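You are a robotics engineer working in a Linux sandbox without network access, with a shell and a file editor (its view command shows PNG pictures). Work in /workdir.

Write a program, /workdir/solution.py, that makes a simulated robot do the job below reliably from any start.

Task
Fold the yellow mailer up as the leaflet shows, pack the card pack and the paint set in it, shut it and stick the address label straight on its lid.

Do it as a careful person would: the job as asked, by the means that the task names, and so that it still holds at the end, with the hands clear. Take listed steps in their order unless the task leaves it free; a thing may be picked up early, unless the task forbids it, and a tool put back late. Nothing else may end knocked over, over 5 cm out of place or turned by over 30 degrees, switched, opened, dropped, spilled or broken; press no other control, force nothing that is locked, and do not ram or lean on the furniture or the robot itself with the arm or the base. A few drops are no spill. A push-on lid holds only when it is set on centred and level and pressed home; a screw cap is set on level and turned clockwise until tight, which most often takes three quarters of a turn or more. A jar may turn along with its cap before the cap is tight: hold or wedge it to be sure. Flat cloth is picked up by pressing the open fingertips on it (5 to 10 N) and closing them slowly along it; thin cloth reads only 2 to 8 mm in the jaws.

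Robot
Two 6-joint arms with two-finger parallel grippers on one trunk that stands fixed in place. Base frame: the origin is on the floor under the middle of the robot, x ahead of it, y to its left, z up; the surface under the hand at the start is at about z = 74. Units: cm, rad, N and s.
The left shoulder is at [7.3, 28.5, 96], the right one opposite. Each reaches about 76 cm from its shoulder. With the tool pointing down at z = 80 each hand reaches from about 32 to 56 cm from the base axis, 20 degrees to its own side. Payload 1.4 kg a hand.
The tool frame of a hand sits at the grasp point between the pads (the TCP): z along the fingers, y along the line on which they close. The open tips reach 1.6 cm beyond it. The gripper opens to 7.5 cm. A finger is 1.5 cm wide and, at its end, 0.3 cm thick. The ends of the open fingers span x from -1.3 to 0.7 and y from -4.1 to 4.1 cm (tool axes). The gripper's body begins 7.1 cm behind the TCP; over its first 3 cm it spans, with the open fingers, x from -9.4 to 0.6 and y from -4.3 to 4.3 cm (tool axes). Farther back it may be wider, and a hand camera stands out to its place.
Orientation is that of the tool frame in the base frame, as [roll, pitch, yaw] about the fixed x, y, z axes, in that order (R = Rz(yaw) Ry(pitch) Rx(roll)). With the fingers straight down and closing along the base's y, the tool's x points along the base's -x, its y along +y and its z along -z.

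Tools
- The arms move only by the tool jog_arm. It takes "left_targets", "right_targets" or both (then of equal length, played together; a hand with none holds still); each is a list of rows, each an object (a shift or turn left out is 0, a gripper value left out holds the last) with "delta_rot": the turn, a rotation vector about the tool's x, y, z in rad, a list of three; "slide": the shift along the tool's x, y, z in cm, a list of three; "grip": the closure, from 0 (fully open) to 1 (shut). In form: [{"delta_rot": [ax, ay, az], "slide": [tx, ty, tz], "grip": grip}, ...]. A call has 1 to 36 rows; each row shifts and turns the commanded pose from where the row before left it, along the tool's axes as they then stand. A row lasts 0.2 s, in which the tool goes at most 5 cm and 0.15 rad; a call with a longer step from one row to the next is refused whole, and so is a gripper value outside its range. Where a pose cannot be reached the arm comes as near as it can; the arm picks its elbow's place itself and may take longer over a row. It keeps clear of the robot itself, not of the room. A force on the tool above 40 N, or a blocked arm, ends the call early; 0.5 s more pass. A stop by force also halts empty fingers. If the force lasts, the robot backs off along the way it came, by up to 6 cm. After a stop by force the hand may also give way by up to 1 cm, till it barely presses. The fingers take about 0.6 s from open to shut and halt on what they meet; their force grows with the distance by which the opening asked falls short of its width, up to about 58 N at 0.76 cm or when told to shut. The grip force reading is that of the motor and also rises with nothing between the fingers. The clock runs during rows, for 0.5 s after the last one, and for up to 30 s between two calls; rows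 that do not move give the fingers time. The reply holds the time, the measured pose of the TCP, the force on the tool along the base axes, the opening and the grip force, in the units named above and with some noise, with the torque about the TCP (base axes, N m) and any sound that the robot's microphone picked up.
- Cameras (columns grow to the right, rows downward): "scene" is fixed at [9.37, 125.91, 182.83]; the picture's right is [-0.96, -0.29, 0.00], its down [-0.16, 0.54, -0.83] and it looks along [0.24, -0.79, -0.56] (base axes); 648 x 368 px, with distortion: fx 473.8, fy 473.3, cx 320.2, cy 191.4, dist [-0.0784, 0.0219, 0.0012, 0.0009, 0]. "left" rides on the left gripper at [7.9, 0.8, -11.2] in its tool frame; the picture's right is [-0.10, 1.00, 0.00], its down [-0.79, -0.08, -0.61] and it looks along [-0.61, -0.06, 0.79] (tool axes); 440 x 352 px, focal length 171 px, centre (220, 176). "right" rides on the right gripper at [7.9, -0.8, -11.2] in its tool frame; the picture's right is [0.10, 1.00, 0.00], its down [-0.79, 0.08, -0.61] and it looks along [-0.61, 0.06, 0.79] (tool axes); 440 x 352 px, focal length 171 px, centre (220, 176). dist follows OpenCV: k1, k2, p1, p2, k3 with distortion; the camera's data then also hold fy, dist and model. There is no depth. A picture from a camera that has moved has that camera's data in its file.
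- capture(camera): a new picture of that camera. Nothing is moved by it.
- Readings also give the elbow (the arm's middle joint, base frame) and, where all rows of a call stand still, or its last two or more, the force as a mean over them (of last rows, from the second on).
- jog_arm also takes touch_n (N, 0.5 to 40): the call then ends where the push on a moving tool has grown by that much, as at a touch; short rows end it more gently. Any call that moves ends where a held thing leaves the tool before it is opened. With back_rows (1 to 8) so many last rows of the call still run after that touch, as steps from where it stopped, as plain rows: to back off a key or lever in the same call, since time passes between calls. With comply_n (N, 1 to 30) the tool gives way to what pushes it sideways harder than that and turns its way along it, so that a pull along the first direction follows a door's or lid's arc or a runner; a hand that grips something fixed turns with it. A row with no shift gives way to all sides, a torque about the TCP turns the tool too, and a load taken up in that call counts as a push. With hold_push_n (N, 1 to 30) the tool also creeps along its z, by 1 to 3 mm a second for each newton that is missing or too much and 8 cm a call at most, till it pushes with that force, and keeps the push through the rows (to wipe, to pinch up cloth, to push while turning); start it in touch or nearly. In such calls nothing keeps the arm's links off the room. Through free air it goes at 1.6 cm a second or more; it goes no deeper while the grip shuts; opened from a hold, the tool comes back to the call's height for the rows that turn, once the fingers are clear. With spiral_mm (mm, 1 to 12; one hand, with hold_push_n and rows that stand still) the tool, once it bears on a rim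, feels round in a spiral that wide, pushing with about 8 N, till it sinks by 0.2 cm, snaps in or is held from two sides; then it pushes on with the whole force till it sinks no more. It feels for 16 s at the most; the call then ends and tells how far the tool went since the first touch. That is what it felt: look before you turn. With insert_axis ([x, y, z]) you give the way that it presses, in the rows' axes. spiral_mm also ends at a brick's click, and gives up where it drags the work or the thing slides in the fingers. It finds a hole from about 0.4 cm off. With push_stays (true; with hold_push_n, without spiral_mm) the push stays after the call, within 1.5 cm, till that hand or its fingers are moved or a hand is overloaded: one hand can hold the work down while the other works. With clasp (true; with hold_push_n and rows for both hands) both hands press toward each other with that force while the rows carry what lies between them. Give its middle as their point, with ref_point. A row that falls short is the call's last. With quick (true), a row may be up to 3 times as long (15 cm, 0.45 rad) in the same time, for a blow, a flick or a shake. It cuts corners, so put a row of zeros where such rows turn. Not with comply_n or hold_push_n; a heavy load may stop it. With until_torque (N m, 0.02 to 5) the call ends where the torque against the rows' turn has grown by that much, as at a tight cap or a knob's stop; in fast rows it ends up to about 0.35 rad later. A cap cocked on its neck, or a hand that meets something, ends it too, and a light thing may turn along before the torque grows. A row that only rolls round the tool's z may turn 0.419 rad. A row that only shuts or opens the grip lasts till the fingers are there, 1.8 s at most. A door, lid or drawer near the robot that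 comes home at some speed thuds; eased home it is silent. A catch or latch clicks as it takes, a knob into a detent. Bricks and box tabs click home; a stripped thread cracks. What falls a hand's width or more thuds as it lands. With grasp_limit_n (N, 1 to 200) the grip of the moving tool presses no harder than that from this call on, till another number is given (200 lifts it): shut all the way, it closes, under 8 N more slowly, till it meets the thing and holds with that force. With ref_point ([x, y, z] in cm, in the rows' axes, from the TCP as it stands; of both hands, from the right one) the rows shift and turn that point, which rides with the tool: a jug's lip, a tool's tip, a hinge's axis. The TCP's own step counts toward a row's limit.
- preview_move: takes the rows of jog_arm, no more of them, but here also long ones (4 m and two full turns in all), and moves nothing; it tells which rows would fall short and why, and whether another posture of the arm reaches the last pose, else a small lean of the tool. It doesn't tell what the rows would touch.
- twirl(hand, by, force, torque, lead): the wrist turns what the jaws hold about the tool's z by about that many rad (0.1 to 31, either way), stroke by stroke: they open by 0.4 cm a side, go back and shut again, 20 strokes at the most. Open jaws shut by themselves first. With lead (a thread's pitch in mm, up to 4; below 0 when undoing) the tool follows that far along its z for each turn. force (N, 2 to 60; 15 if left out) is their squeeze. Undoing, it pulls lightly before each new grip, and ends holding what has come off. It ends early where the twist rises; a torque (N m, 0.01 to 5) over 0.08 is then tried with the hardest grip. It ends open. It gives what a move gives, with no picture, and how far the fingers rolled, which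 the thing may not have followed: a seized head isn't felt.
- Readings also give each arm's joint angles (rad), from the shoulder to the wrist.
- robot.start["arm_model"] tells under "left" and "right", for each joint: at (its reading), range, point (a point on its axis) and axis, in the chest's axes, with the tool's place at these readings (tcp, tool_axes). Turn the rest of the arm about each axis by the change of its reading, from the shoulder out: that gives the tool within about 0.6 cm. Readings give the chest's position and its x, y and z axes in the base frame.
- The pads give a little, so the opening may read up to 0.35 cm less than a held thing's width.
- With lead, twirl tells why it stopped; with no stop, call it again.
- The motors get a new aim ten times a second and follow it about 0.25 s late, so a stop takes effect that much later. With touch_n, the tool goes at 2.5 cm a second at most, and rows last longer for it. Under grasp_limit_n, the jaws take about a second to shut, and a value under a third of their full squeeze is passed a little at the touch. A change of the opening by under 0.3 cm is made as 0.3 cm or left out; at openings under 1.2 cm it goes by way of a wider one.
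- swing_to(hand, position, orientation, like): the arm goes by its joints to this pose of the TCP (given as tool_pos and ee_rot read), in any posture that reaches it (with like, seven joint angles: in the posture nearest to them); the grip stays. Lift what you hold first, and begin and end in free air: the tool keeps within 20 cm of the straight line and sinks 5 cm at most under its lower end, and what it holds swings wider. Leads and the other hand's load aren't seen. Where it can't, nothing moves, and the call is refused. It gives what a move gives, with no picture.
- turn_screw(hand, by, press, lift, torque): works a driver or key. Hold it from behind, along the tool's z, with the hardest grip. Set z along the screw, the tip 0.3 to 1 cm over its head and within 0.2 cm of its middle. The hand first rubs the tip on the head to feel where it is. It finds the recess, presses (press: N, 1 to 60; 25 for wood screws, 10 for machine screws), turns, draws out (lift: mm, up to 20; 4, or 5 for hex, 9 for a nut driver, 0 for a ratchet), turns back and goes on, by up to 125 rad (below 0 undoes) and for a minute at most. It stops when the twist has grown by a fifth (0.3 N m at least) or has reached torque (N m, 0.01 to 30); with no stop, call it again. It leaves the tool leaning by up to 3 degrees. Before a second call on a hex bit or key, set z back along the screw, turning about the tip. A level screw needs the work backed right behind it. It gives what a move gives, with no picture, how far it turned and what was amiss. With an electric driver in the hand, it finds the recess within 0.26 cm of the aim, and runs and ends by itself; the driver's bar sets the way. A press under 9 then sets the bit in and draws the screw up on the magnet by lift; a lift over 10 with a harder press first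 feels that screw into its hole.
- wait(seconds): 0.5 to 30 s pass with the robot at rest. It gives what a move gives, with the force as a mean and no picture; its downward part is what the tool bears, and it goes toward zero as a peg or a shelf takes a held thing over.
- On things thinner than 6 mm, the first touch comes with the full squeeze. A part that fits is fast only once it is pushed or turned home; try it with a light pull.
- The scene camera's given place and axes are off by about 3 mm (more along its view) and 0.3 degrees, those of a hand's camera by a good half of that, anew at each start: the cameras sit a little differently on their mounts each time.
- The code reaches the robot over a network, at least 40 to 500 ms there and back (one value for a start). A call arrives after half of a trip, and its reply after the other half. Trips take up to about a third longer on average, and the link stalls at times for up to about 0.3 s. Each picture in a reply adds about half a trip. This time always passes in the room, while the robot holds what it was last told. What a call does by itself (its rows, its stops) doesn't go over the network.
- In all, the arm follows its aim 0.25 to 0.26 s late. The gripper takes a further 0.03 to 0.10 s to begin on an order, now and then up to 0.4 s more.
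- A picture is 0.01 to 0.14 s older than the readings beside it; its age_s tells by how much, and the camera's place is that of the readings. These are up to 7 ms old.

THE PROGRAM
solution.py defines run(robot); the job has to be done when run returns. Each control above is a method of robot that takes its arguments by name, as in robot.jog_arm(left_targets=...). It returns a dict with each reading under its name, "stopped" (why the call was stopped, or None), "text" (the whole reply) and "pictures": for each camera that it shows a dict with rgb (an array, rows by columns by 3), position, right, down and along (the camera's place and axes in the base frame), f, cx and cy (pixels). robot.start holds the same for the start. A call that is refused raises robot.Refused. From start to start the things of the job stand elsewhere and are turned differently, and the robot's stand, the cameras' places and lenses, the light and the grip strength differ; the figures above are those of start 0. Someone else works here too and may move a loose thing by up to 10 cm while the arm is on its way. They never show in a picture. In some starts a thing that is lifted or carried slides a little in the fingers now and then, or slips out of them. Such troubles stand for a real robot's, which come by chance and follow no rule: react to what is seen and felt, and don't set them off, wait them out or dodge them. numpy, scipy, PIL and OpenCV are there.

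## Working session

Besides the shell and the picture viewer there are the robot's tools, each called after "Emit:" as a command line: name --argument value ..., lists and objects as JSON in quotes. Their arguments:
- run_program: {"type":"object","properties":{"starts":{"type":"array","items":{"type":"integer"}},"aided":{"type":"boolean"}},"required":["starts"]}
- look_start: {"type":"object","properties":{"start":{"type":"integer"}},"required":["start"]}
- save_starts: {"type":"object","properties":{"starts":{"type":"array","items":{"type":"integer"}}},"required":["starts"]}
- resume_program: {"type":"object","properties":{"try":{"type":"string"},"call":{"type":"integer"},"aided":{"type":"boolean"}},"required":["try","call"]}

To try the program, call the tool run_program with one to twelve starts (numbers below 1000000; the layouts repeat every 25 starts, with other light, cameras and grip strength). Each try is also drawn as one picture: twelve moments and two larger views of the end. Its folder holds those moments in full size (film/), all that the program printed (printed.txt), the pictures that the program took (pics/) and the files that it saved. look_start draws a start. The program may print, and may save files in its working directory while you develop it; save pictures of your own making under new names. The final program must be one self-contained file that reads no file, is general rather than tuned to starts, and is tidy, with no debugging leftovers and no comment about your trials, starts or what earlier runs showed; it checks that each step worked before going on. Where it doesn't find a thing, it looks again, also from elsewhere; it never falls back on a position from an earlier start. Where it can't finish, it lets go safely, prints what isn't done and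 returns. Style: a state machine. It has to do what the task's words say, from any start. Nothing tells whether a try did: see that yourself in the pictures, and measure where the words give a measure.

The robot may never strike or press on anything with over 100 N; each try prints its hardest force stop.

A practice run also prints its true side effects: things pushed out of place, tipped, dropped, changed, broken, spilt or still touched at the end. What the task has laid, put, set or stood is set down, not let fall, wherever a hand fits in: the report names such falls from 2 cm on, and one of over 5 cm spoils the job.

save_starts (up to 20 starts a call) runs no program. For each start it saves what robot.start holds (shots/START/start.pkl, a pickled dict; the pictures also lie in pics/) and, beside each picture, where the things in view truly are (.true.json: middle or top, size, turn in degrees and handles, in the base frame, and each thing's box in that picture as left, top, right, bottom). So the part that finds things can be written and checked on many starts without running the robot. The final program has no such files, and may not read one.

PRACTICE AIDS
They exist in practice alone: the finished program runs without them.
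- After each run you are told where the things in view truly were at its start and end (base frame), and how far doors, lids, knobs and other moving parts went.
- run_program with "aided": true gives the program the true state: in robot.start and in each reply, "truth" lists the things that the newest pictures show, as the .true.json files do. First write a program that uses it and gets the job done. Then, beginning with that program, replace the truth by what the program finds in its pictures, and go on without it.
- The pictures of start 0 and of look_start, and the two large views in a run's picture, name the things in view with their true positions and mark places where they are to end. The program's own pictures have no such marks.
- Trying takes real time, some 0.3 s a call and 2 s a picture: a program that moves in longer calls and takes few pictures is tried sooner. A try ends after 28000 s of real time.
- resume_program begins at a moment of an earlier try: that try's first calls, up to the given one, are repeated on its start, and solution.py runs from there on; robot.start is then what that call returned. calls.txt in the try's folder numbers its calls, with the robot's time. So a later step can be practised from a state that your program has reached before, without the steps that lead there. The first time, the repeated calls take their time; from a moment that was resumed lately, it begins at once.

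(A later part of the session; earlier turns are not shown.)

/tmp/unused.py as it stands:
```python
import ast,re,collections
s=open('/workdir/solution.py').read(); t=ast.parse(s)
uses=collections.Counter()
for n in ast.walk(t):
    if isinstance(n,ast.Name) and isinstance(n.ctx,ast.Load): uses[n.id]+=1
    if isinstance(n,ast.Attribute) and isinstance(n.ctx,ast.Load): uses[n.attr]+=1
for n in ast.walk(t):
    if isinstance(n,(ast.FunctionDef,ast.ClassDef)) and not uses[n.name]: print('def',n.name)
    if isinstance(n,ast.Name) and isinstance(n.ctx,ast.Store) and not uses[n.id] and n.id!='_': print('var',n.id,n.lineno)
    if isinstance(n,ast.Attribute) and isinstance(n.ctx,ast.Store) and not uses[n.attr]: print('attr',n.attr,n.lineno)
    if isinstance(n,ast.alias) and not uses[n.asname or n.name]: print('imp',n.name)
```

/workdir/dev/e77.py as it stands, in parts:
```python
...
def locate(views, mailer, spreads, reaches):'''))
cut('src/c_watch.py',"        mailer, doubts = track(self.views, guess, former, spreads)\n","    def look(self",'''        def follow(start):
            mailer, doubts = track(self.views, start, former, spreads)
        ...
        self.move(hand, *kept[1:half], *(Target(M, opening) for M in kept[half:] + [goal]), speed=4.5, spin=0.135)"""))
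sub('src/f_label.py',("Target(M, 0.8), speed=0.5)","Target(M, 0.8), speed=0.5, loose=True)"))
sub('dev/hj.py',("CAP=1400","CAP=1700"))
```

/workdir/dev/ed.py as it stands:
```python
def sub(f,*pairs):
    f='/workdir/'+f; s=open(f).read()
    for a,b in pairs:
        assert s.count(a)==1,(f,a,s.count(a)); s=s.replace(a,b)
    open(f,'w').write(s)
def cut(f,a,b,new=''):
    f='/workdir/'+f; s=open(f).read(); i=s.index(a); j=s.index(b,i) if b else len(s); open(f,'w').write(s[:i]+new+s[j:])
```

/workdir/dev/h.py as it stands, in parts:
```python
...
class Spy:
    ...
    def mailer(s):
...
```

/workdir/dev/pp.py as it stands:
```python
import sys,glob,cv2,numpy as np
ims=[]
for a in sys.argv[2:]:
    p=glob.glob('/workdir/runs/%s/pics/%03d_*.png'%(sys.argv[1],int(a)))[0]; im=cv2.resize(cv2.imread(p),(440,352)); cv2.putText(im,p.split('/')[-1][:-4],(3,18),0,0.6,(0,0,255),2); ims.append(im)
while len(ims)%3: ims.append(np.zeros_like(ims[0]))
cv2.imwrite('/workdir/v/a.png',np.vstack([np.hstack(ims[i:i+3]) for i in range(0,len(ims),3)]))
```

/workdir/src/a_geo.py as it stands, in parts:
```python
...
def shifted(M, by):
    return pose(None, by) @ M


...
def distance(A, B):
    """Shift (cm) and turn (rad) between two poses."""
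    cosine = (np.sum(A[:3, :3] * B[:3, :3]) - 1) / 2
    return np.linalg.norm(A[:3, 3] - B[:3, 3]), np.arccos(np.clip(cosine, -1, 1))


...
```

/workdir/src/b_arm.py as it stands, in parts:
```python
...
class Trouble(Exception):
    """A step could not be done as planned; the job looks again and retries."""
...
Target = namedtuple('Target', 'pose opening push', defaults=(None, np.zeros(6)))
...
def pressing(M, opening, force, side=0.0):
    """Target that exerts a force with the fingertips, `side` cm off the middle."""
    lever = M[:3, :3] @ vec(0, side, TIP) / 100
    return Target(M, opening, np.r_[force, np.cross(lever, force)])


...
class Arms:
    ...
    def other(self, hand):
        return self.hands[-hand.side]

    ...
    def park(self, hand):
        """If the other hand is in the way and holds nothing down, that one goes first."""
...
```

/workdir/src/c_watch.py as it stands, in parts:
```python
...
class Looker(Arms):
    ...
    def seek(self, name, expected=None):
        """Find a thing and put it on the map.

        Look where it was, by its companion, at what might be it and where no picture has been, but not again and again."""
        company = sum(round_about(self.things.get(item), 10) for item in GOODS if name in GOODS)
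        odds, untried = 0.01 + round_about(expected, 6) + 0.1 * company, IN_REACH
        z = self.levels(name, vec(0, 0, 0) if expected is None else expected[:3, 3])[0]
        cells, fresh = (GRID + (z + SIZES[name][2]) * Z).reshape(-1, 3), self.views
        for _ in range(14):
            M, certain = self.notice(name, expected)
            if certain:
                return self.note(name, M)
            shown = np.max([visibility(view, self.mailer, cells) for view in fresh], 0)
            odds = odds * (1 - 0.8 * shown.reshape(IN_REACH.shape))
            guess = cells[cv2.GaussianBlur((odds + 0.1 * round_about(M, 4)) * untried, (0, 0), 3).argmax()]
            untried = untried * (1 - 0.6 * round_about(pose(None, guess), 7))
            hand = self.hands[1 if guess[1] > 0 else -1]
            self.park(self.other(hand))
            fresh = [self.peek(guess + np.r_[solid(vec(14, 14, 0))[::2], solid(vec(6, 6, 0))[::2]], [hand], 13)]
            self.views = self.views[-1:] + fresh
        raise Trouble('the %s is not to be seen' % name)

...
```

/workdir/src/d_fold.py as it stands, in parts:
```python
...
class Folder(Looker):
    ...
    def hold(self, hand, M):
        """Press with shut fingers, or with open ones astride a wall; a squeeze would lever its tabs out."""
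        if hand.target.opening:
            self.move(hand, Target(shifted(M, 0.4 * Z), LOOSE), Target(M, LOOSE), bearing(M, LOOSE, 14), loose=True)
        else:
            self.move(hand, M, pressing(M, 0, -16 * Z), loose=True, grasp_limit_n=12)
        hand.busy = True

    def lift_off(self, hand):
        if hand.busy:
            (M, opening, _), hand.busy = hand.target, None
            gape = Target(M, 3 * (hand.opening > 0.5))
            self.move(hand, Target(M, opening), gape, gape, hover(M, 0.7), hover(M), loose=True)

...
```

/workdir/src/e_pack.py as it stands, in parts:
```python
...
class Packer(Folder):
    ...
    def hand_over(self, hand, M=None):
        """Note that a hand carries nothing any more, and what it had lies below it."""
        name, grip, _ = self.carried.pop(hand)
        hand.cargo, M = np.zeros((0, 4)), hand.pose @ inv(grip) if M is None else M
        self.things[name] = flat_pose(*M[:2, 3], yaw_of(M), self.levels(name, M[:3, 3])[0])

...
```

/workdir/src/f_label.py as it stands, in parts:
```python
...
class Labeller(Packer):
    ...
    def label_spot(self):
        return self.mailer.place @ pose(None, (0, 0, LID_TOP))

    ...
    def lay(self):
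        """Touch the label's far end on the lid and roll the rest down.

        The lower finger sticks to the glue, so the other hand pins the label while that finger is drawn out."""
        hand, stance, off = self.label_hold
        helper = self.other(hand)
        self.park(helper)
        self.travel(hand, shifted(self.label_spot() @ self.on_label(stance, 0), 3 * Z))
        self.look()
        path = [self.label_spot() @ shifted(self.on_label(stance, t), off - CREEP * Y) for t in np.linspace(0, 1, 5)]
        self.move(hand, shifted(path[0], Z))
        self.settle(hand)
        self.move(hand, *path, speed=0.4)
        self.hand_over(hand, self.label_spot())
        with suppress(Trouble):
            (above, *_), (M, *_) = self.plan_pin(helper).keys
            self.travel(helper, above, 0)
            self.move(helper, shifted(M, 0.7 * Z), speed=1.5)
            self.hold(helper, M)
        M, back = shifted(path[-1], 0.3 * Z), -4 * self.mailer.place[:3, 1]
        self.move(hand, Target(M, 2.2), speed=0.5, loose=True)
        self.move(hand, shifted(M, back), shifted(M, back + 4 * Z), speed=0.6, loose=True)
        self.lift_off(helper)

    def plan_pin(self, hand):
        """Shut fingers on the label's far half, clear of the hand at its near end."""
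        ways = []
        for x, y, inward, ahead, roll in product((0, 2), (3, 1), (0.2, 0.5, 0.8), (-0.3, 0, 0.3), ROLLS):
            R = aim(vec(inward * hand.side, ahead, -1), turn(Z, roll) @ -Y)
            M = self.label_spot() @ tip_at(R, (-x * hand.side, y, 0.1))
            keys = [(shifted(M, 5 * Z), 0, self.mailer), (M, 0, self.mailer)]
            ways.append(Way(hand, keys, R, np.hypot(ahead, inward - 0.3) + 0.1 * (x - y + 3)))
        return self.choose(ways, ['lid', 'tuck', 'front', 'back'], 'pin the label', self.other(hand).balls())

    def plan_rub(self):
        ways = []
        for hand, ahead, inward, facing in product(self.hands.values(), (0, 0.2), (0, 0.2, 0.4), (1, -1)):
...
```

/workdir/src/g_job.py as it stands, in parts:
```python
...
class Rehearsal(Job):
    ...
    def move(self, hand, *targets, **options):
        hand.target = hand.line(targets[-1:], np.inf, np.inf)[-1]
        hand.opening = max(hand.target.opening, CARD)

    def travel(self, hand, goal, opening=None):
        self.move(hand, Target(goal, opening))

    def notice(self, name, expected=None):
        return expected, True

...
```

```bash
cd /workdir; grep -n "def hold" -A 32 src/d_fold.py | head -80; grep -n "def hand_over" -A 14 src/e_pack.py; cat src/c_spot.py | sed -n 1,120p
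```

```text
380:    def hold(self, hand, M):
381-        """Press with shut fingers, or with open ones astride a wall; a squeeze would lever its tabs out."""
382-        if hand.target.opening:
383-            self.move(hand, Target(shifted(M, 0.4 * Z), LOOSE), Target(M, LOOSE), bearing(M, LOOSE, 14), loose=True)
384-        else:
385-            self.move(hand, M, pressing(M, 0, -16 * Z), loose=True, grasp_limit_n=12)
386-        hand.busy = True
387-
388-    def lift_off(self, hand):
389-        if hand.busy:
390-            (M, opening, _), hand.busy = hand.target, None
391-            gape = Target(M, 3 * (hand.opening > 0.5))
392-            self.move(hand, Target(M, opening), gape, gape, hover(M, 0.7), hover(M), loose=True)
393-
394-    # -- sweeping a flap round with shut fingers
395-
396-    def behind(self, mailer, name, stance, spot):
397-        """Shut fingers that just touch the outer face of a flap, their tips near a spot of it."""
398-        flap, index, (pointing, lean, roll) = mailer.flap(name), NAMES.index(name), stance
399-        away = outward(flap)
400-        R = aim(pointing - lean * away, turn(Z, roll) @ -X)
401-        upright = abs(flap[2, 0]) < 0.5
402-        radius = spot[1] - 0.06 * max(90 - mailer.angles[name], 0) * upright
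403-        M, shifts = tip_at(R, apply(flap, (spot[0], radius, 0))), np.arange(0, 8, 0.05)
404-        balls = apply(M, HAND_BALLS[:FINGERS, :3]) + shifts[:, None, None] * away
405-        gaps = panel_gaps(mailer.frames[index], balls, index)[:, 0] - RADII[:FINGERS]
406-        return shifted(M, shifts[gaps.min(1) < 0].max(initial=0) * away)
407-
408-    def swept(self, name, angle):
409-        """The mailer with a flap pushed to an angle; a wall gives a little when its ear is pushed."""
410-        parent = PANELS[name][0]
411-        give = np.clip((angle - 90) / 60, 0, 1) * {'base': 0, 'lid': 12 + self.mailer.angles['lid']}.get(parent, 8)
412-        return self.mailer.but({name: angle, parent: self.mailer.angles[parent] - give})
48:    def hand_over(self, hand, M=None):
49-        """Note that a hand carries nothing any more, and what it had lies below it."""
50-        name, grip, _ = self.carried.pop(hand)
51-        hand.cargo, M = np.zeros((0, 4)), hand.pose @ inv(grip) if M is None else M
52-        self.things[name] = flat_pose(*M[:2, 3], yaw_of(M), self.levels(name, M[:3, 3])[0])
53-
54-    def pick(self, name, way):
55-        hand, (grip, _), width = way.hand, way.settings, SIZES[name][1]
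56-        self.approach(name, way)
57-        M = self.things[name] @ grip
58-        self.move(hand, shifted(M, 2.5 * Z))
59-        self.settle(hand)
60-        self.move(hand, M, speed=0.8)
61-        self.jaws(hand, 0, grasp_limit_n=30)
62-        self.clench(hand)


# ---------------------------------------------------------------- finding the goods and the label

SIZES = {'card pack': vec(9, 5.6, 1.8), 'paint set': vec(8.8, 5, 1.8), 'label': vec(7, 9, 0)}
GRID = np.stack(np.meshgrid(np.arange(14.0, 90), np.arange(-62.0, 63), 0, indexing='ij'), -1)[:, :, 0]


def solid(size):
    """Corners of a box that stands on the origin."""
    return np.array(list(product((-0.5, 0.5), (-0.5, 0.5), (0, 1)))) * size


def likeness(view, name, mailer):
    """How much each pixel has the colour of a thing: white, teal, or more orange than the mailer."""
    hue, saturation, value = cv2.split(cv2.cvtColor(view.rgb / 255, cv2.COLOR_RGB2HSV))
    if name == 'label':
        return ramp(saturation, 0.24, 0.14) * ramp(value * (1 - saturation) / float(np.quantile(value, 0.98)), 0.52, 0.64)
    if name == 'paint set':
        return ramp(saturation, 0.3, 0.42) * ramp(np.abs(hue - 190), 19, 13) * ramp(value, 0.08, 0.14)
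    on_mailer = cv2.dilate(view.cover(apply(mailer.frames, CORNERS)), np.ones((7, 7))) > 0
    yellow = np.quantile(np.r_[hue[on_mailer & (view.card > 0.5)], 44], 0.35)
    top = np.where(on_mailer, yellow - 3, 50).astype(np.float32)
    return ramp(saturation, 0.42, 0.52) * ramp(hue, 12, 20) * ramp(top - hue, 0, 3) * ramp(value, 0.1, 0.2)


def without_holes(layer):
    outlines = cv2.findContours((layer > 0.5).astype(np.uint8), cv2.RETR_EXTERNAL, cv2.CHAIN_APPROX_SIMPLE)[0]
    filled = cv2.drawContours(np.zeros(layer.shape, np.uint8), outlines, -1, 1, cv2.FILLED)
    return np.maximum(layer, cv2.erode(cv2.morphologyEx(filled, cv2.MORPH_CLOSE, np.ones((5, 5))), np.ones((3, 3))))


def from_above(view, layer, z):
    """A layer of a picture, laid out on a level grid of centimetres."""
    return view.at(layer, view.project(GRID + z * Z))


def outline_step(view, layer, corners, offsets):
    """How much higher a layer is just inside a convex shape's outline than outside, and the outline's length."""
    hull = cv2.convexHull(view.project(corners).astype(np.float32))[:, 0]
    along = np.roll(hull, -1, 0) - hull
    lengths = np.linalg.norm(along, axis=1) + 1e-6
    points = hull + np.multiply.outer(np.arange(0.5, 12) / 12, along)
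    across = np.multiply.outer(offsets, along[:, ::-1] * (1, -1) / lengths[:, None])[:, None]
    pixels = np.stack([points - across, points + across])
    inside, beyond = view.at(layer, pixels)
    shown = np.all((pixels > 0) & (pixels < np.subtract(layer.shape[::-1], 1)), (0, -1))
    return np.mean((inside - beyond) * shown, (0, 1)) @ lengths, lengths.sum()


def spot(views, name, mailer, z, area, hint=None):
    """A thing that lies at a height within an area of the grid: how much of its outline shows, and its pose."""
    size, layers = SIZES[name], [without_holes(likeness(view, name, mailer)) for view in views]

    def overlap(x):
        return sum(view.total(layer, [apply(flat_pose(*x, z), solid(size))]) for view, layer in zip(views, layers))

    def steps(x, offsets):
        corners = apply(flat_pose(*x, z), solid(size))
        return np.array([outline_step(view, layer, corners, offsets) for view, layer in zip(views, layers)]).T

    def sharpness(x):
        return steps(x, (0.7, 1.5, 3, 5))[0].sum()

    top = sum(from_above(view, layer, z + size[2]) for view, layer in zip(views, layers))
    peaks = (cv2.GaussianBlur(top, (0, 0), 2) - cv2.GaussianBlur(top, (0, 0), 5)) * area
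    peaks *= peaks == cv2.dilate(peaks, np.ones((7, 7)))
    found, starts = [(0, None)], [] if hint is None else [(*hint[:2, 3], yaw_of(hint))]
    for xy in GRID.reshape(-1, 3)[np.argsort(-peaks, None)[:min(3, np.sum(peaks > 0.1))], :2]:
        starts.append(max((climb(overlap, (*xy, yaw), (1, 1, 10), 2)[0] for yaw in (0, 60, 120)), key=sharpness))
    for start in starts:
        x = climb(sharpness, start, (0.5, 0.5, 4), 4)[0]
        step, length = steps(x, (1, 2.5))
        found.append((np.max(step / (length + 20)), flat_pose(*x, z)))
    return max(found, key=lambda pair: pair[0])


def in_sight(mailer, eye, points):
    met, behind = sight_lines(mailer.frames, eye, points)
    return ~np.any(met & (behind > 0.4), 0)


def visibility(view, mailer, points):
    """How well a view shows each of some points: from near by, from above and with nothing in between."""
    eye = view.camera[:3, 3]
    far = np.linalg.norm(eye - points, axis=1)
    free = in_sight(mailer, eye, points) * view.at(view.unblocked, view.project(points))
    return free * ramp((eye - points)[:, 2] / far, 0.3, 0.5) * ramp(far, 50, 30)


def presence(views, name, mailer, M):
    """The share of a thing's top that has its colour where it is expected; None if that place is out of sight."""
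    points = apply(M, np.array(list(product(*[np.linspace(-0.4, 0.4, 6)] * 2, [1]))) * SIZES[name])
    found = shown = 0
    for view in views:
        weights = visibility(view, mailer, points)
        if weights.any():
            found += weights @ view.at(without_holes(likeness(view, name, mailer)), view.project(points))
            shown += weights.sum()
    return found / shown if shown > 0.3 * len(points) else None


def round_about(M, reach):
    """Weights on the grid that fall off with the distance from a pose, if there is one."""
    return 0 if M is None else np.exp(-np.sum((GRID - M[:3, 3])[..., :2] ** 2, -1) / (2 * reach ** 2))


def free_table(views):
    """Where the table's mat begins in front of the robot, and how far back its middle is bare."""
    greenness = [from_above(view, view.rgb[..., 1] / (view.rgb[..., 0] + 2) * view.clear, TABLE) for view in views]
    mat = np.max(greenness, 0) > 1.09
    bare = mat | (np.max([from_above(view, view.card, TABLE) for view in views], 0) > 0.5)
    xs, ys = GRID[:, 0, 0], np.abs(GRID[0, :, 1])
    blocked = (bare[:, ys < 13].mean(1) < 0.8) & (xs > 58) | (xs == xs[-1])
    return xs[np.argmax(mat[:, ys < 32].mean(1) > 0.25)], xs[np.argmax(blocked)] - 1
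```

```bash
cd /workdir; grep -n "NOTICE.*label" -B3 -A3 runs/080_start139/out.txt | cut -c1-230 | tail -n 70; cat dev/inject.py | head -60
```

```text
14: NOTICE #23 label False true 49.7 18.2 -72 z81.5 off 0.24 0.14 1.1° dz0.0 in box frame -28.03 -10.25 43.2°
15-#24 46s r [23.2 -6.9 19.5] m[0.03 0.05 0.06] 0.3° F [2 -2 -1] o0.00 
16-#25 52s l [-29.6 -13.4 16.6] m[-0.12 -0.18 -0.17] 0.5° F [1 -3 -0] o0.00 
17: NOTICE #26 label True true 49.7 18.2 -72 z81.5 off 0.14 0.04 0.1° dz0.0 in box frame -28.06 -10.16 43.0°
18- NOTICE #26 paint set True true 49.2 -45.6 -85 z75.1 off 0.40 0.98 -0.4° dz-1.1 in box frame 30.17 15.94 30.0°
19- NOTICE #26 card pack True true 39.3 -47.2 -78 z75.1 off 0.26 0.61 1.1° dz-1.1 in box frame 35.78 7.57 37.0°
20- SURVEY edge 27.0 far 73.0
--
36-#55 123s r [6.1 6.9 6.6] m[0.09 -0.13 -0.18] 0.4° F [0 0 -1] o0.00 
37-#57 125s r [23 -6.9 19.5] m[-0.14 0.08 0.04] 0.3° F [-1 2 0] o0.00 
38- FIT #59 125s cpu7 share 1.00 true 48.9 -10.4 -112 gauge 1.53 -1.01 -2.0°
39: NOTICE #59 label True true 50.0 18.3 -72 z81.5 off 0.11 -0.22 1.0° dz0.0 in box frame -28.14 -9.93 42.5°
40- NOTICE #59 paint set True true 49.1 -45.5 -85 z75.1 off 0.03 0.43 1.0° dz0.0 in box frame 30.30 15.69 29.5°
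41- NOTICE #59 card pack True true 39.1 -47.1 -78 z75.1 off 0.21 0.35 0.5° dz0.0 in box frame 35.85 7.27 36.5°
42- SURVEY edge 28.0 far 74.0
--
593-#644 1106s l [-4.6 5.7 12.3] m[0.01 0.11 0.28] 0.1° F [-2 -6 0] o0.00 
594- LOOK #645 1106s cpu1.3 fit 0.69 off 0.10 0.12 0.5° | li=91 tu=89 Rw=90 Lw=94 | ERR Rw 105>105(90) Lw 95>79(94) 
595-== CK 645 stick the label on t=1106 Ri=100 Rr=79 Ro=90 Rfe=90 Rbe=90 fr=89 Lfe=90 Rw=90 ba=91 Lo=90 Lr=91 Li=88 Lbe=90 li=91 Lw=94 tu=89
596: NOTICE #645 label True true 50.0 18.3 -72 z81.5 off 46.81 -18.31 80.0° dz0.0 in box frame -28.32 7.21 17.6°
597-  best [-1.8  3.3 -4.2  0.1 -0.9 -2.3] right (62, 0, -1) j4:-4.2 reach:0.1
598-Could not stick the label on: no room to take the label.
599-#646 1112s l [-40 -11.3 19.1] m[-0.03 0.06 -0.32] 0.4° F [-1 3 2] o0.00 
600- LOOK #648 1112s cpu0.2 fit 0.62 off -0.05 0.24 1.5° | li=91 | ERR  
601: NOTICE #648 label False true 50.0 18.3 -72 z81.5 off -0.09 0.37 0.0° dz0.0 in box frame -28.35 7.08 17.8°
602-#649 1115s r [22.7 1.9 13.6] m[-0.1 -0.19 0.08] 0.2° F [-1 -4 -0] o0.00 |box 0.0 -0.2 -0.1 -2° t0 
603: NOTICE #650 label False true 50.0 18.3 -72 z81.5 off 0.48 -1.12 8.5° dz0.0 in box frame -28.36 7.06 17.9°
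604-#651 1118s r [19.3 -12.5 19.5] m[0.08 0.05 0.01] 0.3° F [1 3 0] o0.00 |box 0.0 -0.2 -0.1 -2° t0 
605-#652 1124s l [-28.7 1.5 13.3] m[-0.17 -0.29 -0.18] 0.6° F [-0 -1 1] o0.00 |box 0.0 -0.2 -0.1 -2° t0 
606: NOTICE #653 label True true 50.0 18.3 -72 z81.5 off -0.00 -0.18 0.5° dz0.0 in box frame -28.34 7.12 17.7°
607-== CK 653 make room to finish t=1124 Ri=100 Rr=79 Ro=90 Rfe=90 Rbe=90 fr=89 Lfe=90 Rw=90 ba=91 Lo=90 Lr=91 Li=88 Lbe=90 li=91 Lw=94 tu=89
608-== CK 653 stick the label on t=1124 Ri=100 Rr=79 Ro=90 Rfe=90 Rbe=90 fr=89 Lfe=90 Rw=90 ba=91 Lo=90 Lr=91 Li=88 Lbe=90 li=91 Lw=94 tu=89
609- > take the label left (38, 0, -1) cost 1.8 k3 other:2.5 trunk/link8:6.5
610-#654 1131s l [-26.6 1 11.4] m[-0.13 -0.04 -0.09] 0.3° F [-2 -2 0] o6.54 |box 0.0 -0.2 -0.1 -2° t0 
611- LOOK #656 1131s cpu0.2 fit 0.42 off 0.05 0.04 0.7° |  | ERR  
612: NOTICE #656 label True true 50.0 18.3 -72 z81.5 off 0.13 -0.16 0.0° dz0.0 in box frame -28.34 7.12 17.7°
613-INJECTED high pinch
614-#657 1133s l [-27.2 3.3 12.6] m[-0.03 0.03 -0.02] 0.6° F [0 -2 1] o6.54 
615-#658 1136s l [-27.7 4.8 11.3] m[-0.01 0.05 -0.12] 0.1° F [2 1 -1] o0.76 
616- tab 8.58 0.07 #659 jaws 0.00>0.00 grip 0 Fz 1  
617-#661 1141s l [-28.3 6.3 15.4] m[-0.09 -0.11 -0.21] 0.5° F [1 -0 -1] o0.00 
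618-#662 1142s l [-28.3 6.4 19.5] m[-0.11 -0.03 -0.12] 0.2° F [1 1 -1] o0.00 
619: NOTICE #663 label True true 50.0 18.3 -72 z81.5 off -0.07 0.04 0.5° dz0.0 in box frame -28.34 7.12 17.7°
620-Could not stick the label on: the label has stayed on its feeder.
621-#664 1146s l [-39.8 -11.2 19.4] m[0.09 -0.05 -0.06] 0.3° F [-1 3 0] o0.00 
622- LOOK #666 1146s cpu0.2 fit 0.62 off -0.05 0.11 1.1° | li=91 | ERR  
623-== CK 666 make room to finish t=1146 Ri=100 Rr=79 Ro=90 Rfe=90 Rbe=90 fr=89 Lfe=90 Rw=90 ba=91 Lo=90 Lr=91 Li=88 Lbe=90 li=91 Lw=94 tu=89
624-== CK 666 stick the label on t=1146 Ri=100 Rr=79 Ro=90 Rfe=90 Rbe=90 fr=89 Lfe=90 Rw=90 ba=91 Lo=90 Lr=91 Li=88 Lbe=90 li=91 Lw=94 tu=89
625: NOTICE #666 label False true 50.0 18.3 -72 z81.5 off 72.35 -13.51 -87.5° dz0.0 in box frame -28.35 7.08 17.8°
626-#667 1149s l [-28.1 -0.4 13.9] m[-0.1 0.03 0.03] 0.5° F [0 -2 -0] o0.00 
627: NOTICE #668 label True true 50.0 18.3 -72 z81.5 off 0.37 -0.04 0.0° dz0.0 in box frame -28.34 7.12 17.7°
628- > take the label left (38, 0, -1) cost 1.7 k3 other:2.7 trunk/link8:6.5
629-#669 1154s l [-26.3 1.1 11.4] m[-0.09 -0.09 -0.03] 0.2° F [-1 0 1] o6.55 
630- LOOK #671 1154s cpu0.1 fit 0.39 off 0.04 0.16 0.7° |  | ERR  
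631: NOTICE #671 label True true 50.0 18.3 -72 z81.5 off 0.09 -0.08 0.5° dz0.0 in box frame -28.34 7.12 17.7°
632-#672 1156s l [-27.2 3.1 9.7] m[-0.01 -0.07 0.07] 0.4° F [-1 -2 1] o6.55 
633-#673 1159s l [-27.5 4.1 7.6] m[0.19 -0.56 -0.73] 1.9° F [1 -2 2] o0.96 
634- tab 8.58 0.07 #674 jaws 0.00>0.01 grip 50 Fz 5  
635-#676 1165s l [-28.3 6.3 12.5] m[-0.1 -0.06 -0.12] 0.3° F [-1 -1 -1] o0.01 
636-#677 1166s l [-28.3 6.4 16.5] m[-0.08 -0 -0.07] 0.3° F [-0 1 -1] o0.01 
637: NOTICE #678 label False true 51.4 19.0 -72 z87.9 off None in box frame -28.99 8.45 17.7°
638-#679 1168s l [-0.3 -1 14.6] m[-0.03 -0.18 0.18] 0.4° F [-6 -2 -0] o0.01 
639- LOOK #681 1168s cpu0.1 fit 0.56 off 0.06 0.10 0.6° |  | ERR  
640-#682 1170s l [-0.4 -1.3 12.7] m[-0.08 0.04 0.31] 0.6° F [-1 0 1] o0.01 
--
666-#707 1228s r [0.2 -3.5 12.9] m[0.22 -0.1 -0.38] 0.7° F [1 1 -2] o4.37 
667-#708 1231s r [19.4 -12.2 19.5] m[-0.05 -0.01 0.02] 0.3° F [-1 1 -0] o1.08 
668- LOOK #710 1231s cpu0.2 fit 0.50 off -0.02 0.15 0.9° |  | ERR  
669: NOTICE #710 label True true 43.0 -9.6 -89 z80.2 off 0.41 -0.12 1.3° dz0.1 in box frame -0.50 0.02 0.5°
670-END None t=1231


def prepare(job):
    once=set()
    _seat=Folder.seat; _approach=Packer.approach
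    def seat(self,hand,side):
        if START in (132,137,141) and 'seat' not in once and self.robot is not None:
            once.add('seat'); raise Trouble('INJECTED')
        _seat(self,hand,side)
    def approach(self,name,way):
        _approach(self,name,way)
        if START in (133,136,139) and name=='label' and 'label' not in once and self.robot is not None:
            once.add('label'); print('INJECTED high pinch'); self.things[name]=shifted(self.things[name],3*Z)
    Folder.seat=seat; Packer.approach=approach
```

```bash
cd /workdir; ls runs/080_start139/pics | grep -E "^6(3[89]|4[0-9])" | head -20; grep -n "NOTICE" dev/hj.py dev/h.py | cut -c1-330; python3 dev/pp.py 080_start139 642 643 645 | tail -n 3
```

```text
638_right.json
638_right.png
640_left.json
640_left.png
641_right.json
641_right.png
646_left.json
646_left.png
647_right.json
647_right.png
dev/hj.py:35:        print(' NOTICE #%d'%sp.n,name,ok,'true',pl(T),'z%.1f'%T[2,3],'off',None if M is None else dpl(T,M)+' dz%.1f'%(M[2,3]-T[2,3]),'in box frame',dpl(self.G@sp.mailer().place,T))Traceback (most recent call last):
  File "/workdir/dev/pp.py", line 4, in <module>
    p=glob.glob('/workdir/runs/%s/pics/%03d_*.png'%(sys.argv[1],int(a)))[0]; im=cv2.resize(cv2.imread(p),(440,352)); cv2.putText(im,p.split('/')[-1][:-4],(3,18),0,0.6,(0,0,255),2); ims.append(im)
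      ~~~~~~~~~~~~~~~~~~~~~~~~~~~~~~~~~~~~~~~~~~~~~~~~~~~~~~~~~~~~~~~~~~^^^
IndexError: list index out of range
```

```bash
cd /workdir; python3 dev/pp.py 080_start139 638 640 641 646 647 | tail -n 3; ls runs/080_start139/pics | tail -n 40 | tr '\n' ' '
```

```text
701_right.json 701_right.png 703_right.json 703_right.png 706_left.json 706_left.png 709_left.json 709_left.png 710_right.json 710_right.png 717_left.json 717_left.png 719_left.json 719_left.png 720_right.json 720_right.png 722_left.json 722_left.png 724_left.json 724_left.png 725_right.json 725_right.png 732_left.json 732_left.png 734_left.json 734_left.png 735_right.json 735_right.png 747_left.json 747_left.png 748_right.json 748_right.png 752_left.json 752_left.png 753_right.json 753_right.png 764_left.json 764_left.png 765_right.json 765_right.png 
```

View /workdir/v/a.png

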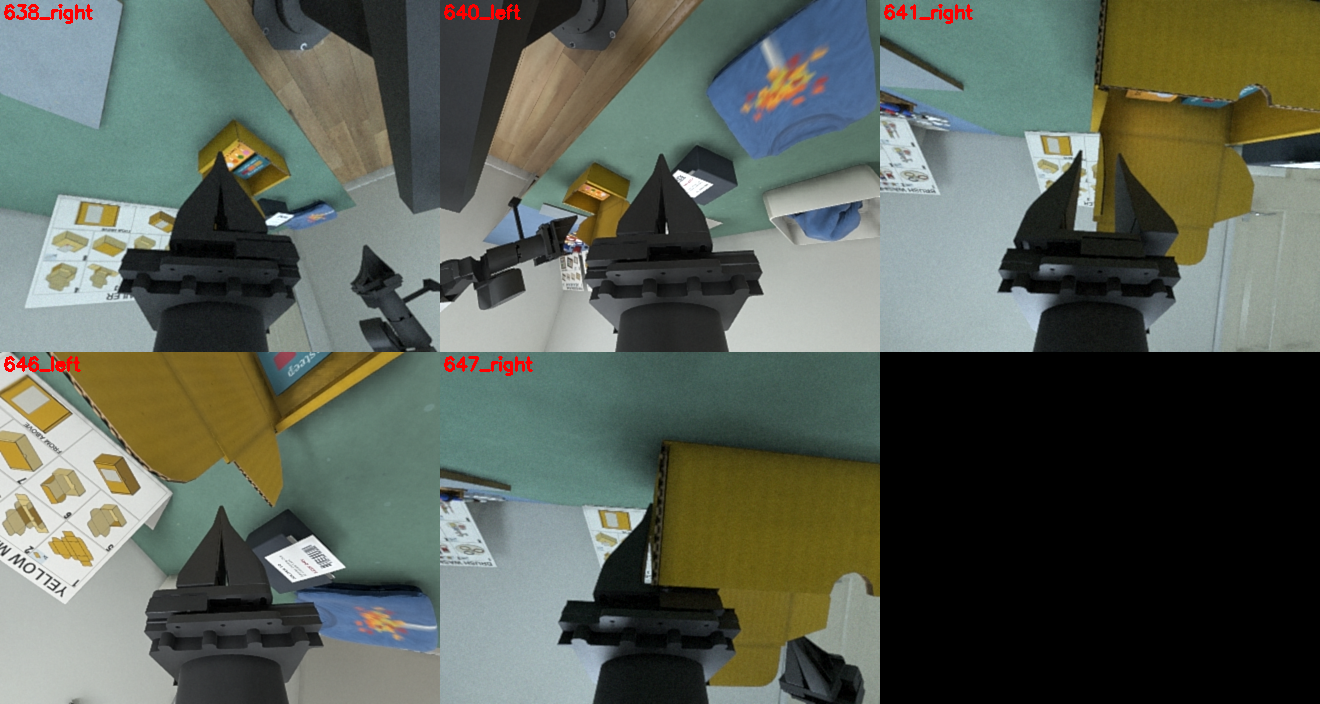

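```bash
cd /workdir; ls runs/080_start139/pics | grep png | tail -n 32 | tr '\n' ' '; grep -n "capture" runs/080_start139/calls.txt | tail -n 34 | cut -c1-70 | head -20
```

```text
655_right.png 657_left.png 660_left.png 661_right.png 671_left.png 672_right.png 674_left.png 675_right.png 695_left.png 696_right.png 698_left.png 700_left.png 701_right.png 703_right.png 706_left.png 709_left.png 710_right.png 717_left.png 719_left.png 720_right.png 722_left.png 724_left.png 725_right.png 732_left.png 734_left.png 735_right.png 747_left.png 748_right.png 752_left.png 753_right.png 764_left.png 765_right.png 595:595 1019.3 s capture
602:602 1038.3 s capture
603:603 1038.6 s capture
605:605 1043.5 s capture
608:608 1051.3 s capture
609:609 1051.6 s capture
619:619 1068.5 s capture
620:620 1068.8 s capture
622:622 1071.5 s capture
623:623 1071.8 s capture
642:642 1102.4 s capture
643:643 1102.6 s capture
645:645 1106.7 s capture
647:647 1111.7 s capture
648:648 1112.0 s capture
650:650 1115.0 s capture
653:653 1123.9 s capture
655:655 1131.1 s capture
656:656 1131.4 s capture
663:663 1142.5 s capture
```

```bash
cd /workdir; python3 dev/pp.py 080_start139 695 696 698 700 701 706 | tail -n 3
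```

```text
(no output)
```

View /workdir/v/a.png

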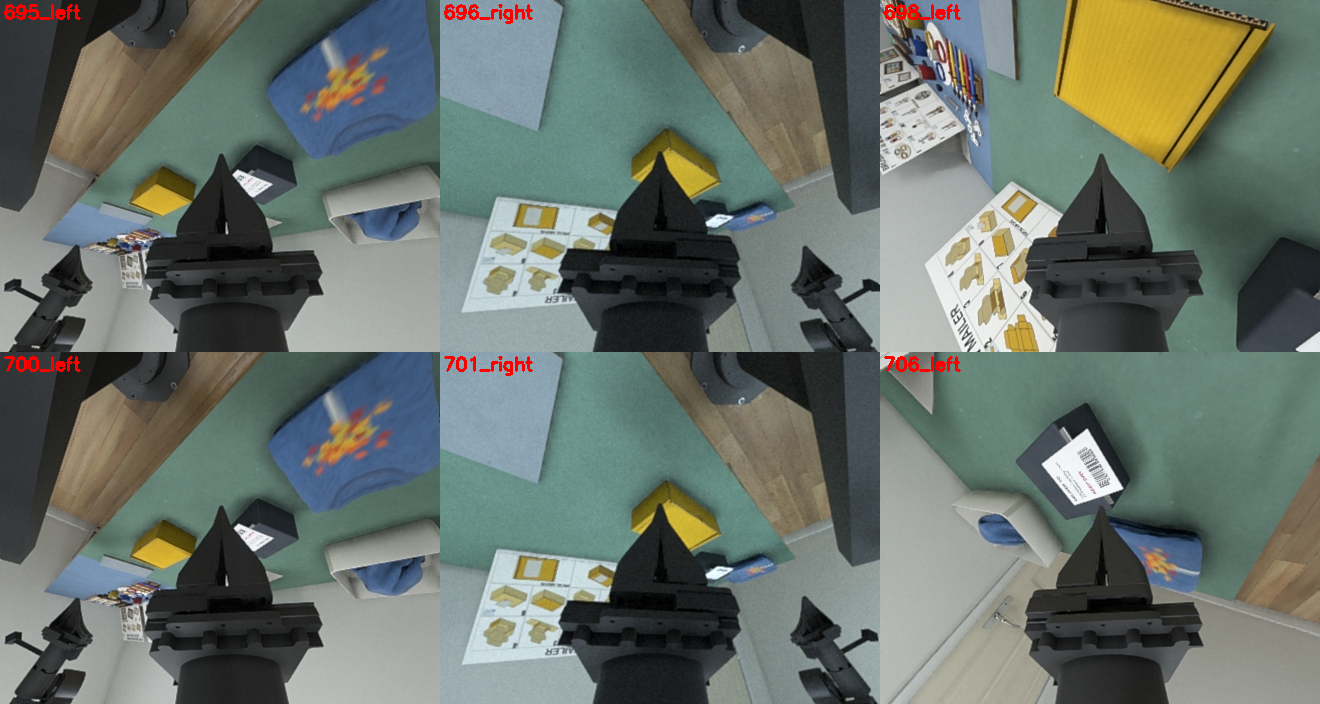

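```bash
cd /workdir; cat > /tmp/e1.py <<'EOF'
import sys; sys.path.insert(0,'/workdir/dev')
from ed import sub
sub('src/f_label.py',
('''        """Touch the label's far end on the lid and roll the rest down.

        The lower finger sticks to the glue, so the other hand pins the label while that finger is drawn out."""
        hand, stance, off = self.label_hold
        helper = self.other(hand)
        self.park(helper)
''','''        """Touch the label's far end on the lid and roll the rest down."""
        hand, stance, off = self.label_hold
        self.park(self.other(hand))
'''),
('''        self.hand_over(hand, self.label_spot())
        with suppress(Trouble):
            (above, *_), (M, *_) = self.plan_pin(helper).keys
            self.travel(helper, above, 0)
            self.move(helper, shifted(M, 0.7 * Z), speed=1.5)
            self.hold(helper, M)
        M, back = shifted(path[-1], 0.3 * Z), -4 * self.mailer.place[:3, 1]
        self.move(hand, Target(M, 2.2), speed=0.5, loose=True)
        self.move(hand, shifted(M, back), shifted(M, back + 4 * Z), speed=0.6, loose=True)
        self.lift_off(helper)
''','''        self.hand_over(hand, self.label_spot())
        self.unstick(hand, shifted(path[-1], 0.3 * Z))

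    def unstick(self, hand, M):
        """Draw the lower finger off the glue. The other hand pins the label meanwhile, but yields if it bars the way."""
        helper, back = self.other(hand), -4 * self.mailer.place[:3, 1]
        with suppress(Trouble):
            (above, *_), (pin, *_) = self.plan_pin(helper).keys
            self.travel(helper, above, 0)
            self.move(helper, shifted(pin, 0.7 * Z), speed=1.5)
            self.hold(helper, pin)
        self.move(hand, Target(M, 2.2), speed=0.5, loose=True)
        for force in (10, 5, 0, 0):
            self.move(hand, Target(shifted(M, back), 2.2), shifted(M, back + 4 * Z), speed=0.6, loose=True)
            if distance(hand.pose, M)[0] > 3:
                return self.lift_off(helper)
            if force and helper.busy:
                self.move(helper, pressing(helper.target.pose, 0, -force * Z), loose=True)
            else:
                self.lift_off(helper)
                self.park(helper)
        raise Trouble('the hand does not come away from the label')
'''))
sub('src/c_watch.py',
('''        Look where it was, by its companion, at what might be it and where no picture has been, but not again and again."""
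''','''        Look where it was, by its companion, at what might be it and where no picture has been, but not again and again.
        The farther a find is from where the thing was, the more looks it takes to be believed."""
'''),
('''        for _ in range(14):
            M, certain = self.notice(name, expected)
            if certain:
''','''        for looks in range(14):
            M, certain = self.notice(name, expected)
            if certain and (expected is None or distance(M, expected)[0] < 14 + 12 * looks):
'''))
EOF
python3 /tmp/e1.py; diff -r src dev/src_bak13 | head -90; grep -n "class Rehearsal" -A 42 src/g_job.py | grep -n "def move" -A4; grep -n "def approach" -A 16 src/e_pack.py
```

```text
diff -r src/c_watch.py dev/src_bak13/c_watch.py
198,199c198
<         Look where it was, by its companion, at what might be it and where no picture has been, but not again and again.
<         The farther a find is from where the thing was, the more looks it takes to be believed."""
---
>         Look where it was, by its companion, at what might be it and where no picture has been, but not again and again."""
204c203
<         for looks in range(14):
---
>         for _ in range(14):
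206c205
<             if certain and (expected is None or distance(M, expected)[0] < 14 + 12 * looks):
---
>             if certain:
diff -r src/f_label.py dev/src_bak13/f_label.py
62c62,64
<         """Touch the label's far end on the lid and roll the rest down."""
---
>         """Touch the label's far end on the lid and roll the rest down.
> 
>         The lower finger sticks to the glue, so the other hand pins the label while that finger is drawn out."""
64c66,67
<         self.park(self.other(hand))
---
>         helper = self.other(hand)
>         self.park(helper)
72,76d74
<         self.unstick(hand, shifted(path[-1], 0.3 * Z))
< 
<     def unstick(self, hand, M):
<         """Draw the lower finger off the glue. The other hand pins the label meanwhile, but yields if it bars the way."""
<         helper, back = self.other(hand), -4 * self.mailer.place[:3, 1]
78c76
<             (above, *_), (pin, *_) = self.plan_pin(helper).keys
---
>             (above, *_), (M, *_) = self.plan_pin(helper).keys
80,81c78,80
<             self.move(helper, shifted(pin, 0.7 * Z), speed=1.5)
<             self.hold(helper, pin)
---
>             self.move(helper, shifted(M, 0.7 * Z), speed=1.5)
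>             self.hold(helper, M)
>         M, back = shifted(path[-1], 0.3 * Z), -4 * self.mailer.place[:3, 1]
83,92c82,83
<         for force in (10, 5, 0, 0):
<             self.move(hand, Target(shifted(M, back), 2.2), shifted(M, back + 4 * Z), speed=0.6, loose=True)
<             if distance(hand.pose, M)[0] > 3:
<                 return self.lift_off(helper)
<             if force and helper.busy:
<                 self.move(helper, pressing(helper.target.pose, 0, -force * Z), loose=True)
<             else:
<                 self.lift_off(helper)
<                 self.park(helper)
<         raise Trouble('the hand does not come away from the label')
---
>         self.move(hand, shifted(M, back), shifted(M, back + 4 * Z), speed=0.6, loose=True)
>         self.lift_off(helper)
26:359-    def move(self, hand, *targets, **options):
27-360-        hand.target = hand.line(targets[-1:], np.inf, np.inf)[-1]
28-361-        hand.opening = max(hand.target.opening, CARD)
29-362-
30-363-    def travel(self, hand, goal, opening=None):
33:    def approach(self, name, way):
34-        """Bring a hand to a thing and find that thing again from there."""
35-        self.arrive(way)
36-        M, certain = self.notice(name, self.things[name])
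37-        if not certain or distance(M, self.things[name])[0] > 2:
38-            self.astray.add(name)
39-            raise Trouble('the %s is not where it was' % name)
40-        self.note(name, M)
41-
42-    def take_up(self, name, hand, grip, balls):
43-        """Note that a hand carries a thing; `balls` cover it in its own frame."""
44-        self.carried[hand] = name, grip, self.things.pop(name) @ grip
45-        self.obstacles.pop(name, None)
46-        hand.cargo = np.c_[apply(inv(grip), balls), np.full(len(balls), 2)]
47-
48-    def hand_over(self, hand, M=None):
49-        """Note that a hand carries nothing any more, and what it had lies below it."""
```

```bash
cd /workdir; dev/mk; cd dev; timeout 400 python3 dry.py 4 12 2>&1 | tail -n 8 | cut -c1-220; cd ..; dev/mk final; python3 /tmp/unused.py | tail; awk 'length>125' solution.py | head; wc -l solution.py
```

```text
start 4 36.9 -1.1 -111 [23.0, 70.0]
  drags ['39.0 0.0 -80 fr Ri Li Rbe Lbe', '39.0 3.0 -100 fr Ri Li Rbe Lbe'] | undone None cpu 36 sim 844
start 12 39.2 -0.8 43 [24.0, 72.0]
  drags ['43.0 -1.0 -35 fr', '39.0 3.0 -115 fr', '39.0 5.0 -90 fr Ri Li Rbe Lbe'] | undone None cpu 29 sim 869
var row 1231
var row 1233
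2674 solution.py
```

```bash
cd /workdir; rm -rf dev/src_bak14; cp -r src dev/src_bak14; grep -c "truth\|open(" solution.py; tail -n 12 solution.py; md5sum solution.py
```

```text
0
    return None


def run(robot):
    job, order = Job(robot), list(STATES)
    stuck = work(job, order[0])
    if stuck:
        with suppress(Trouble, robot.Refused):
            job.free_hands()
        print('Not done: %s.' % ', '.join(order[order.index(stuck):]))
    else:
        print('The mailer is folded, packed, shut and labelled.')
f13f00d14a55131af6ae6741da5f1f61  solution.py
```

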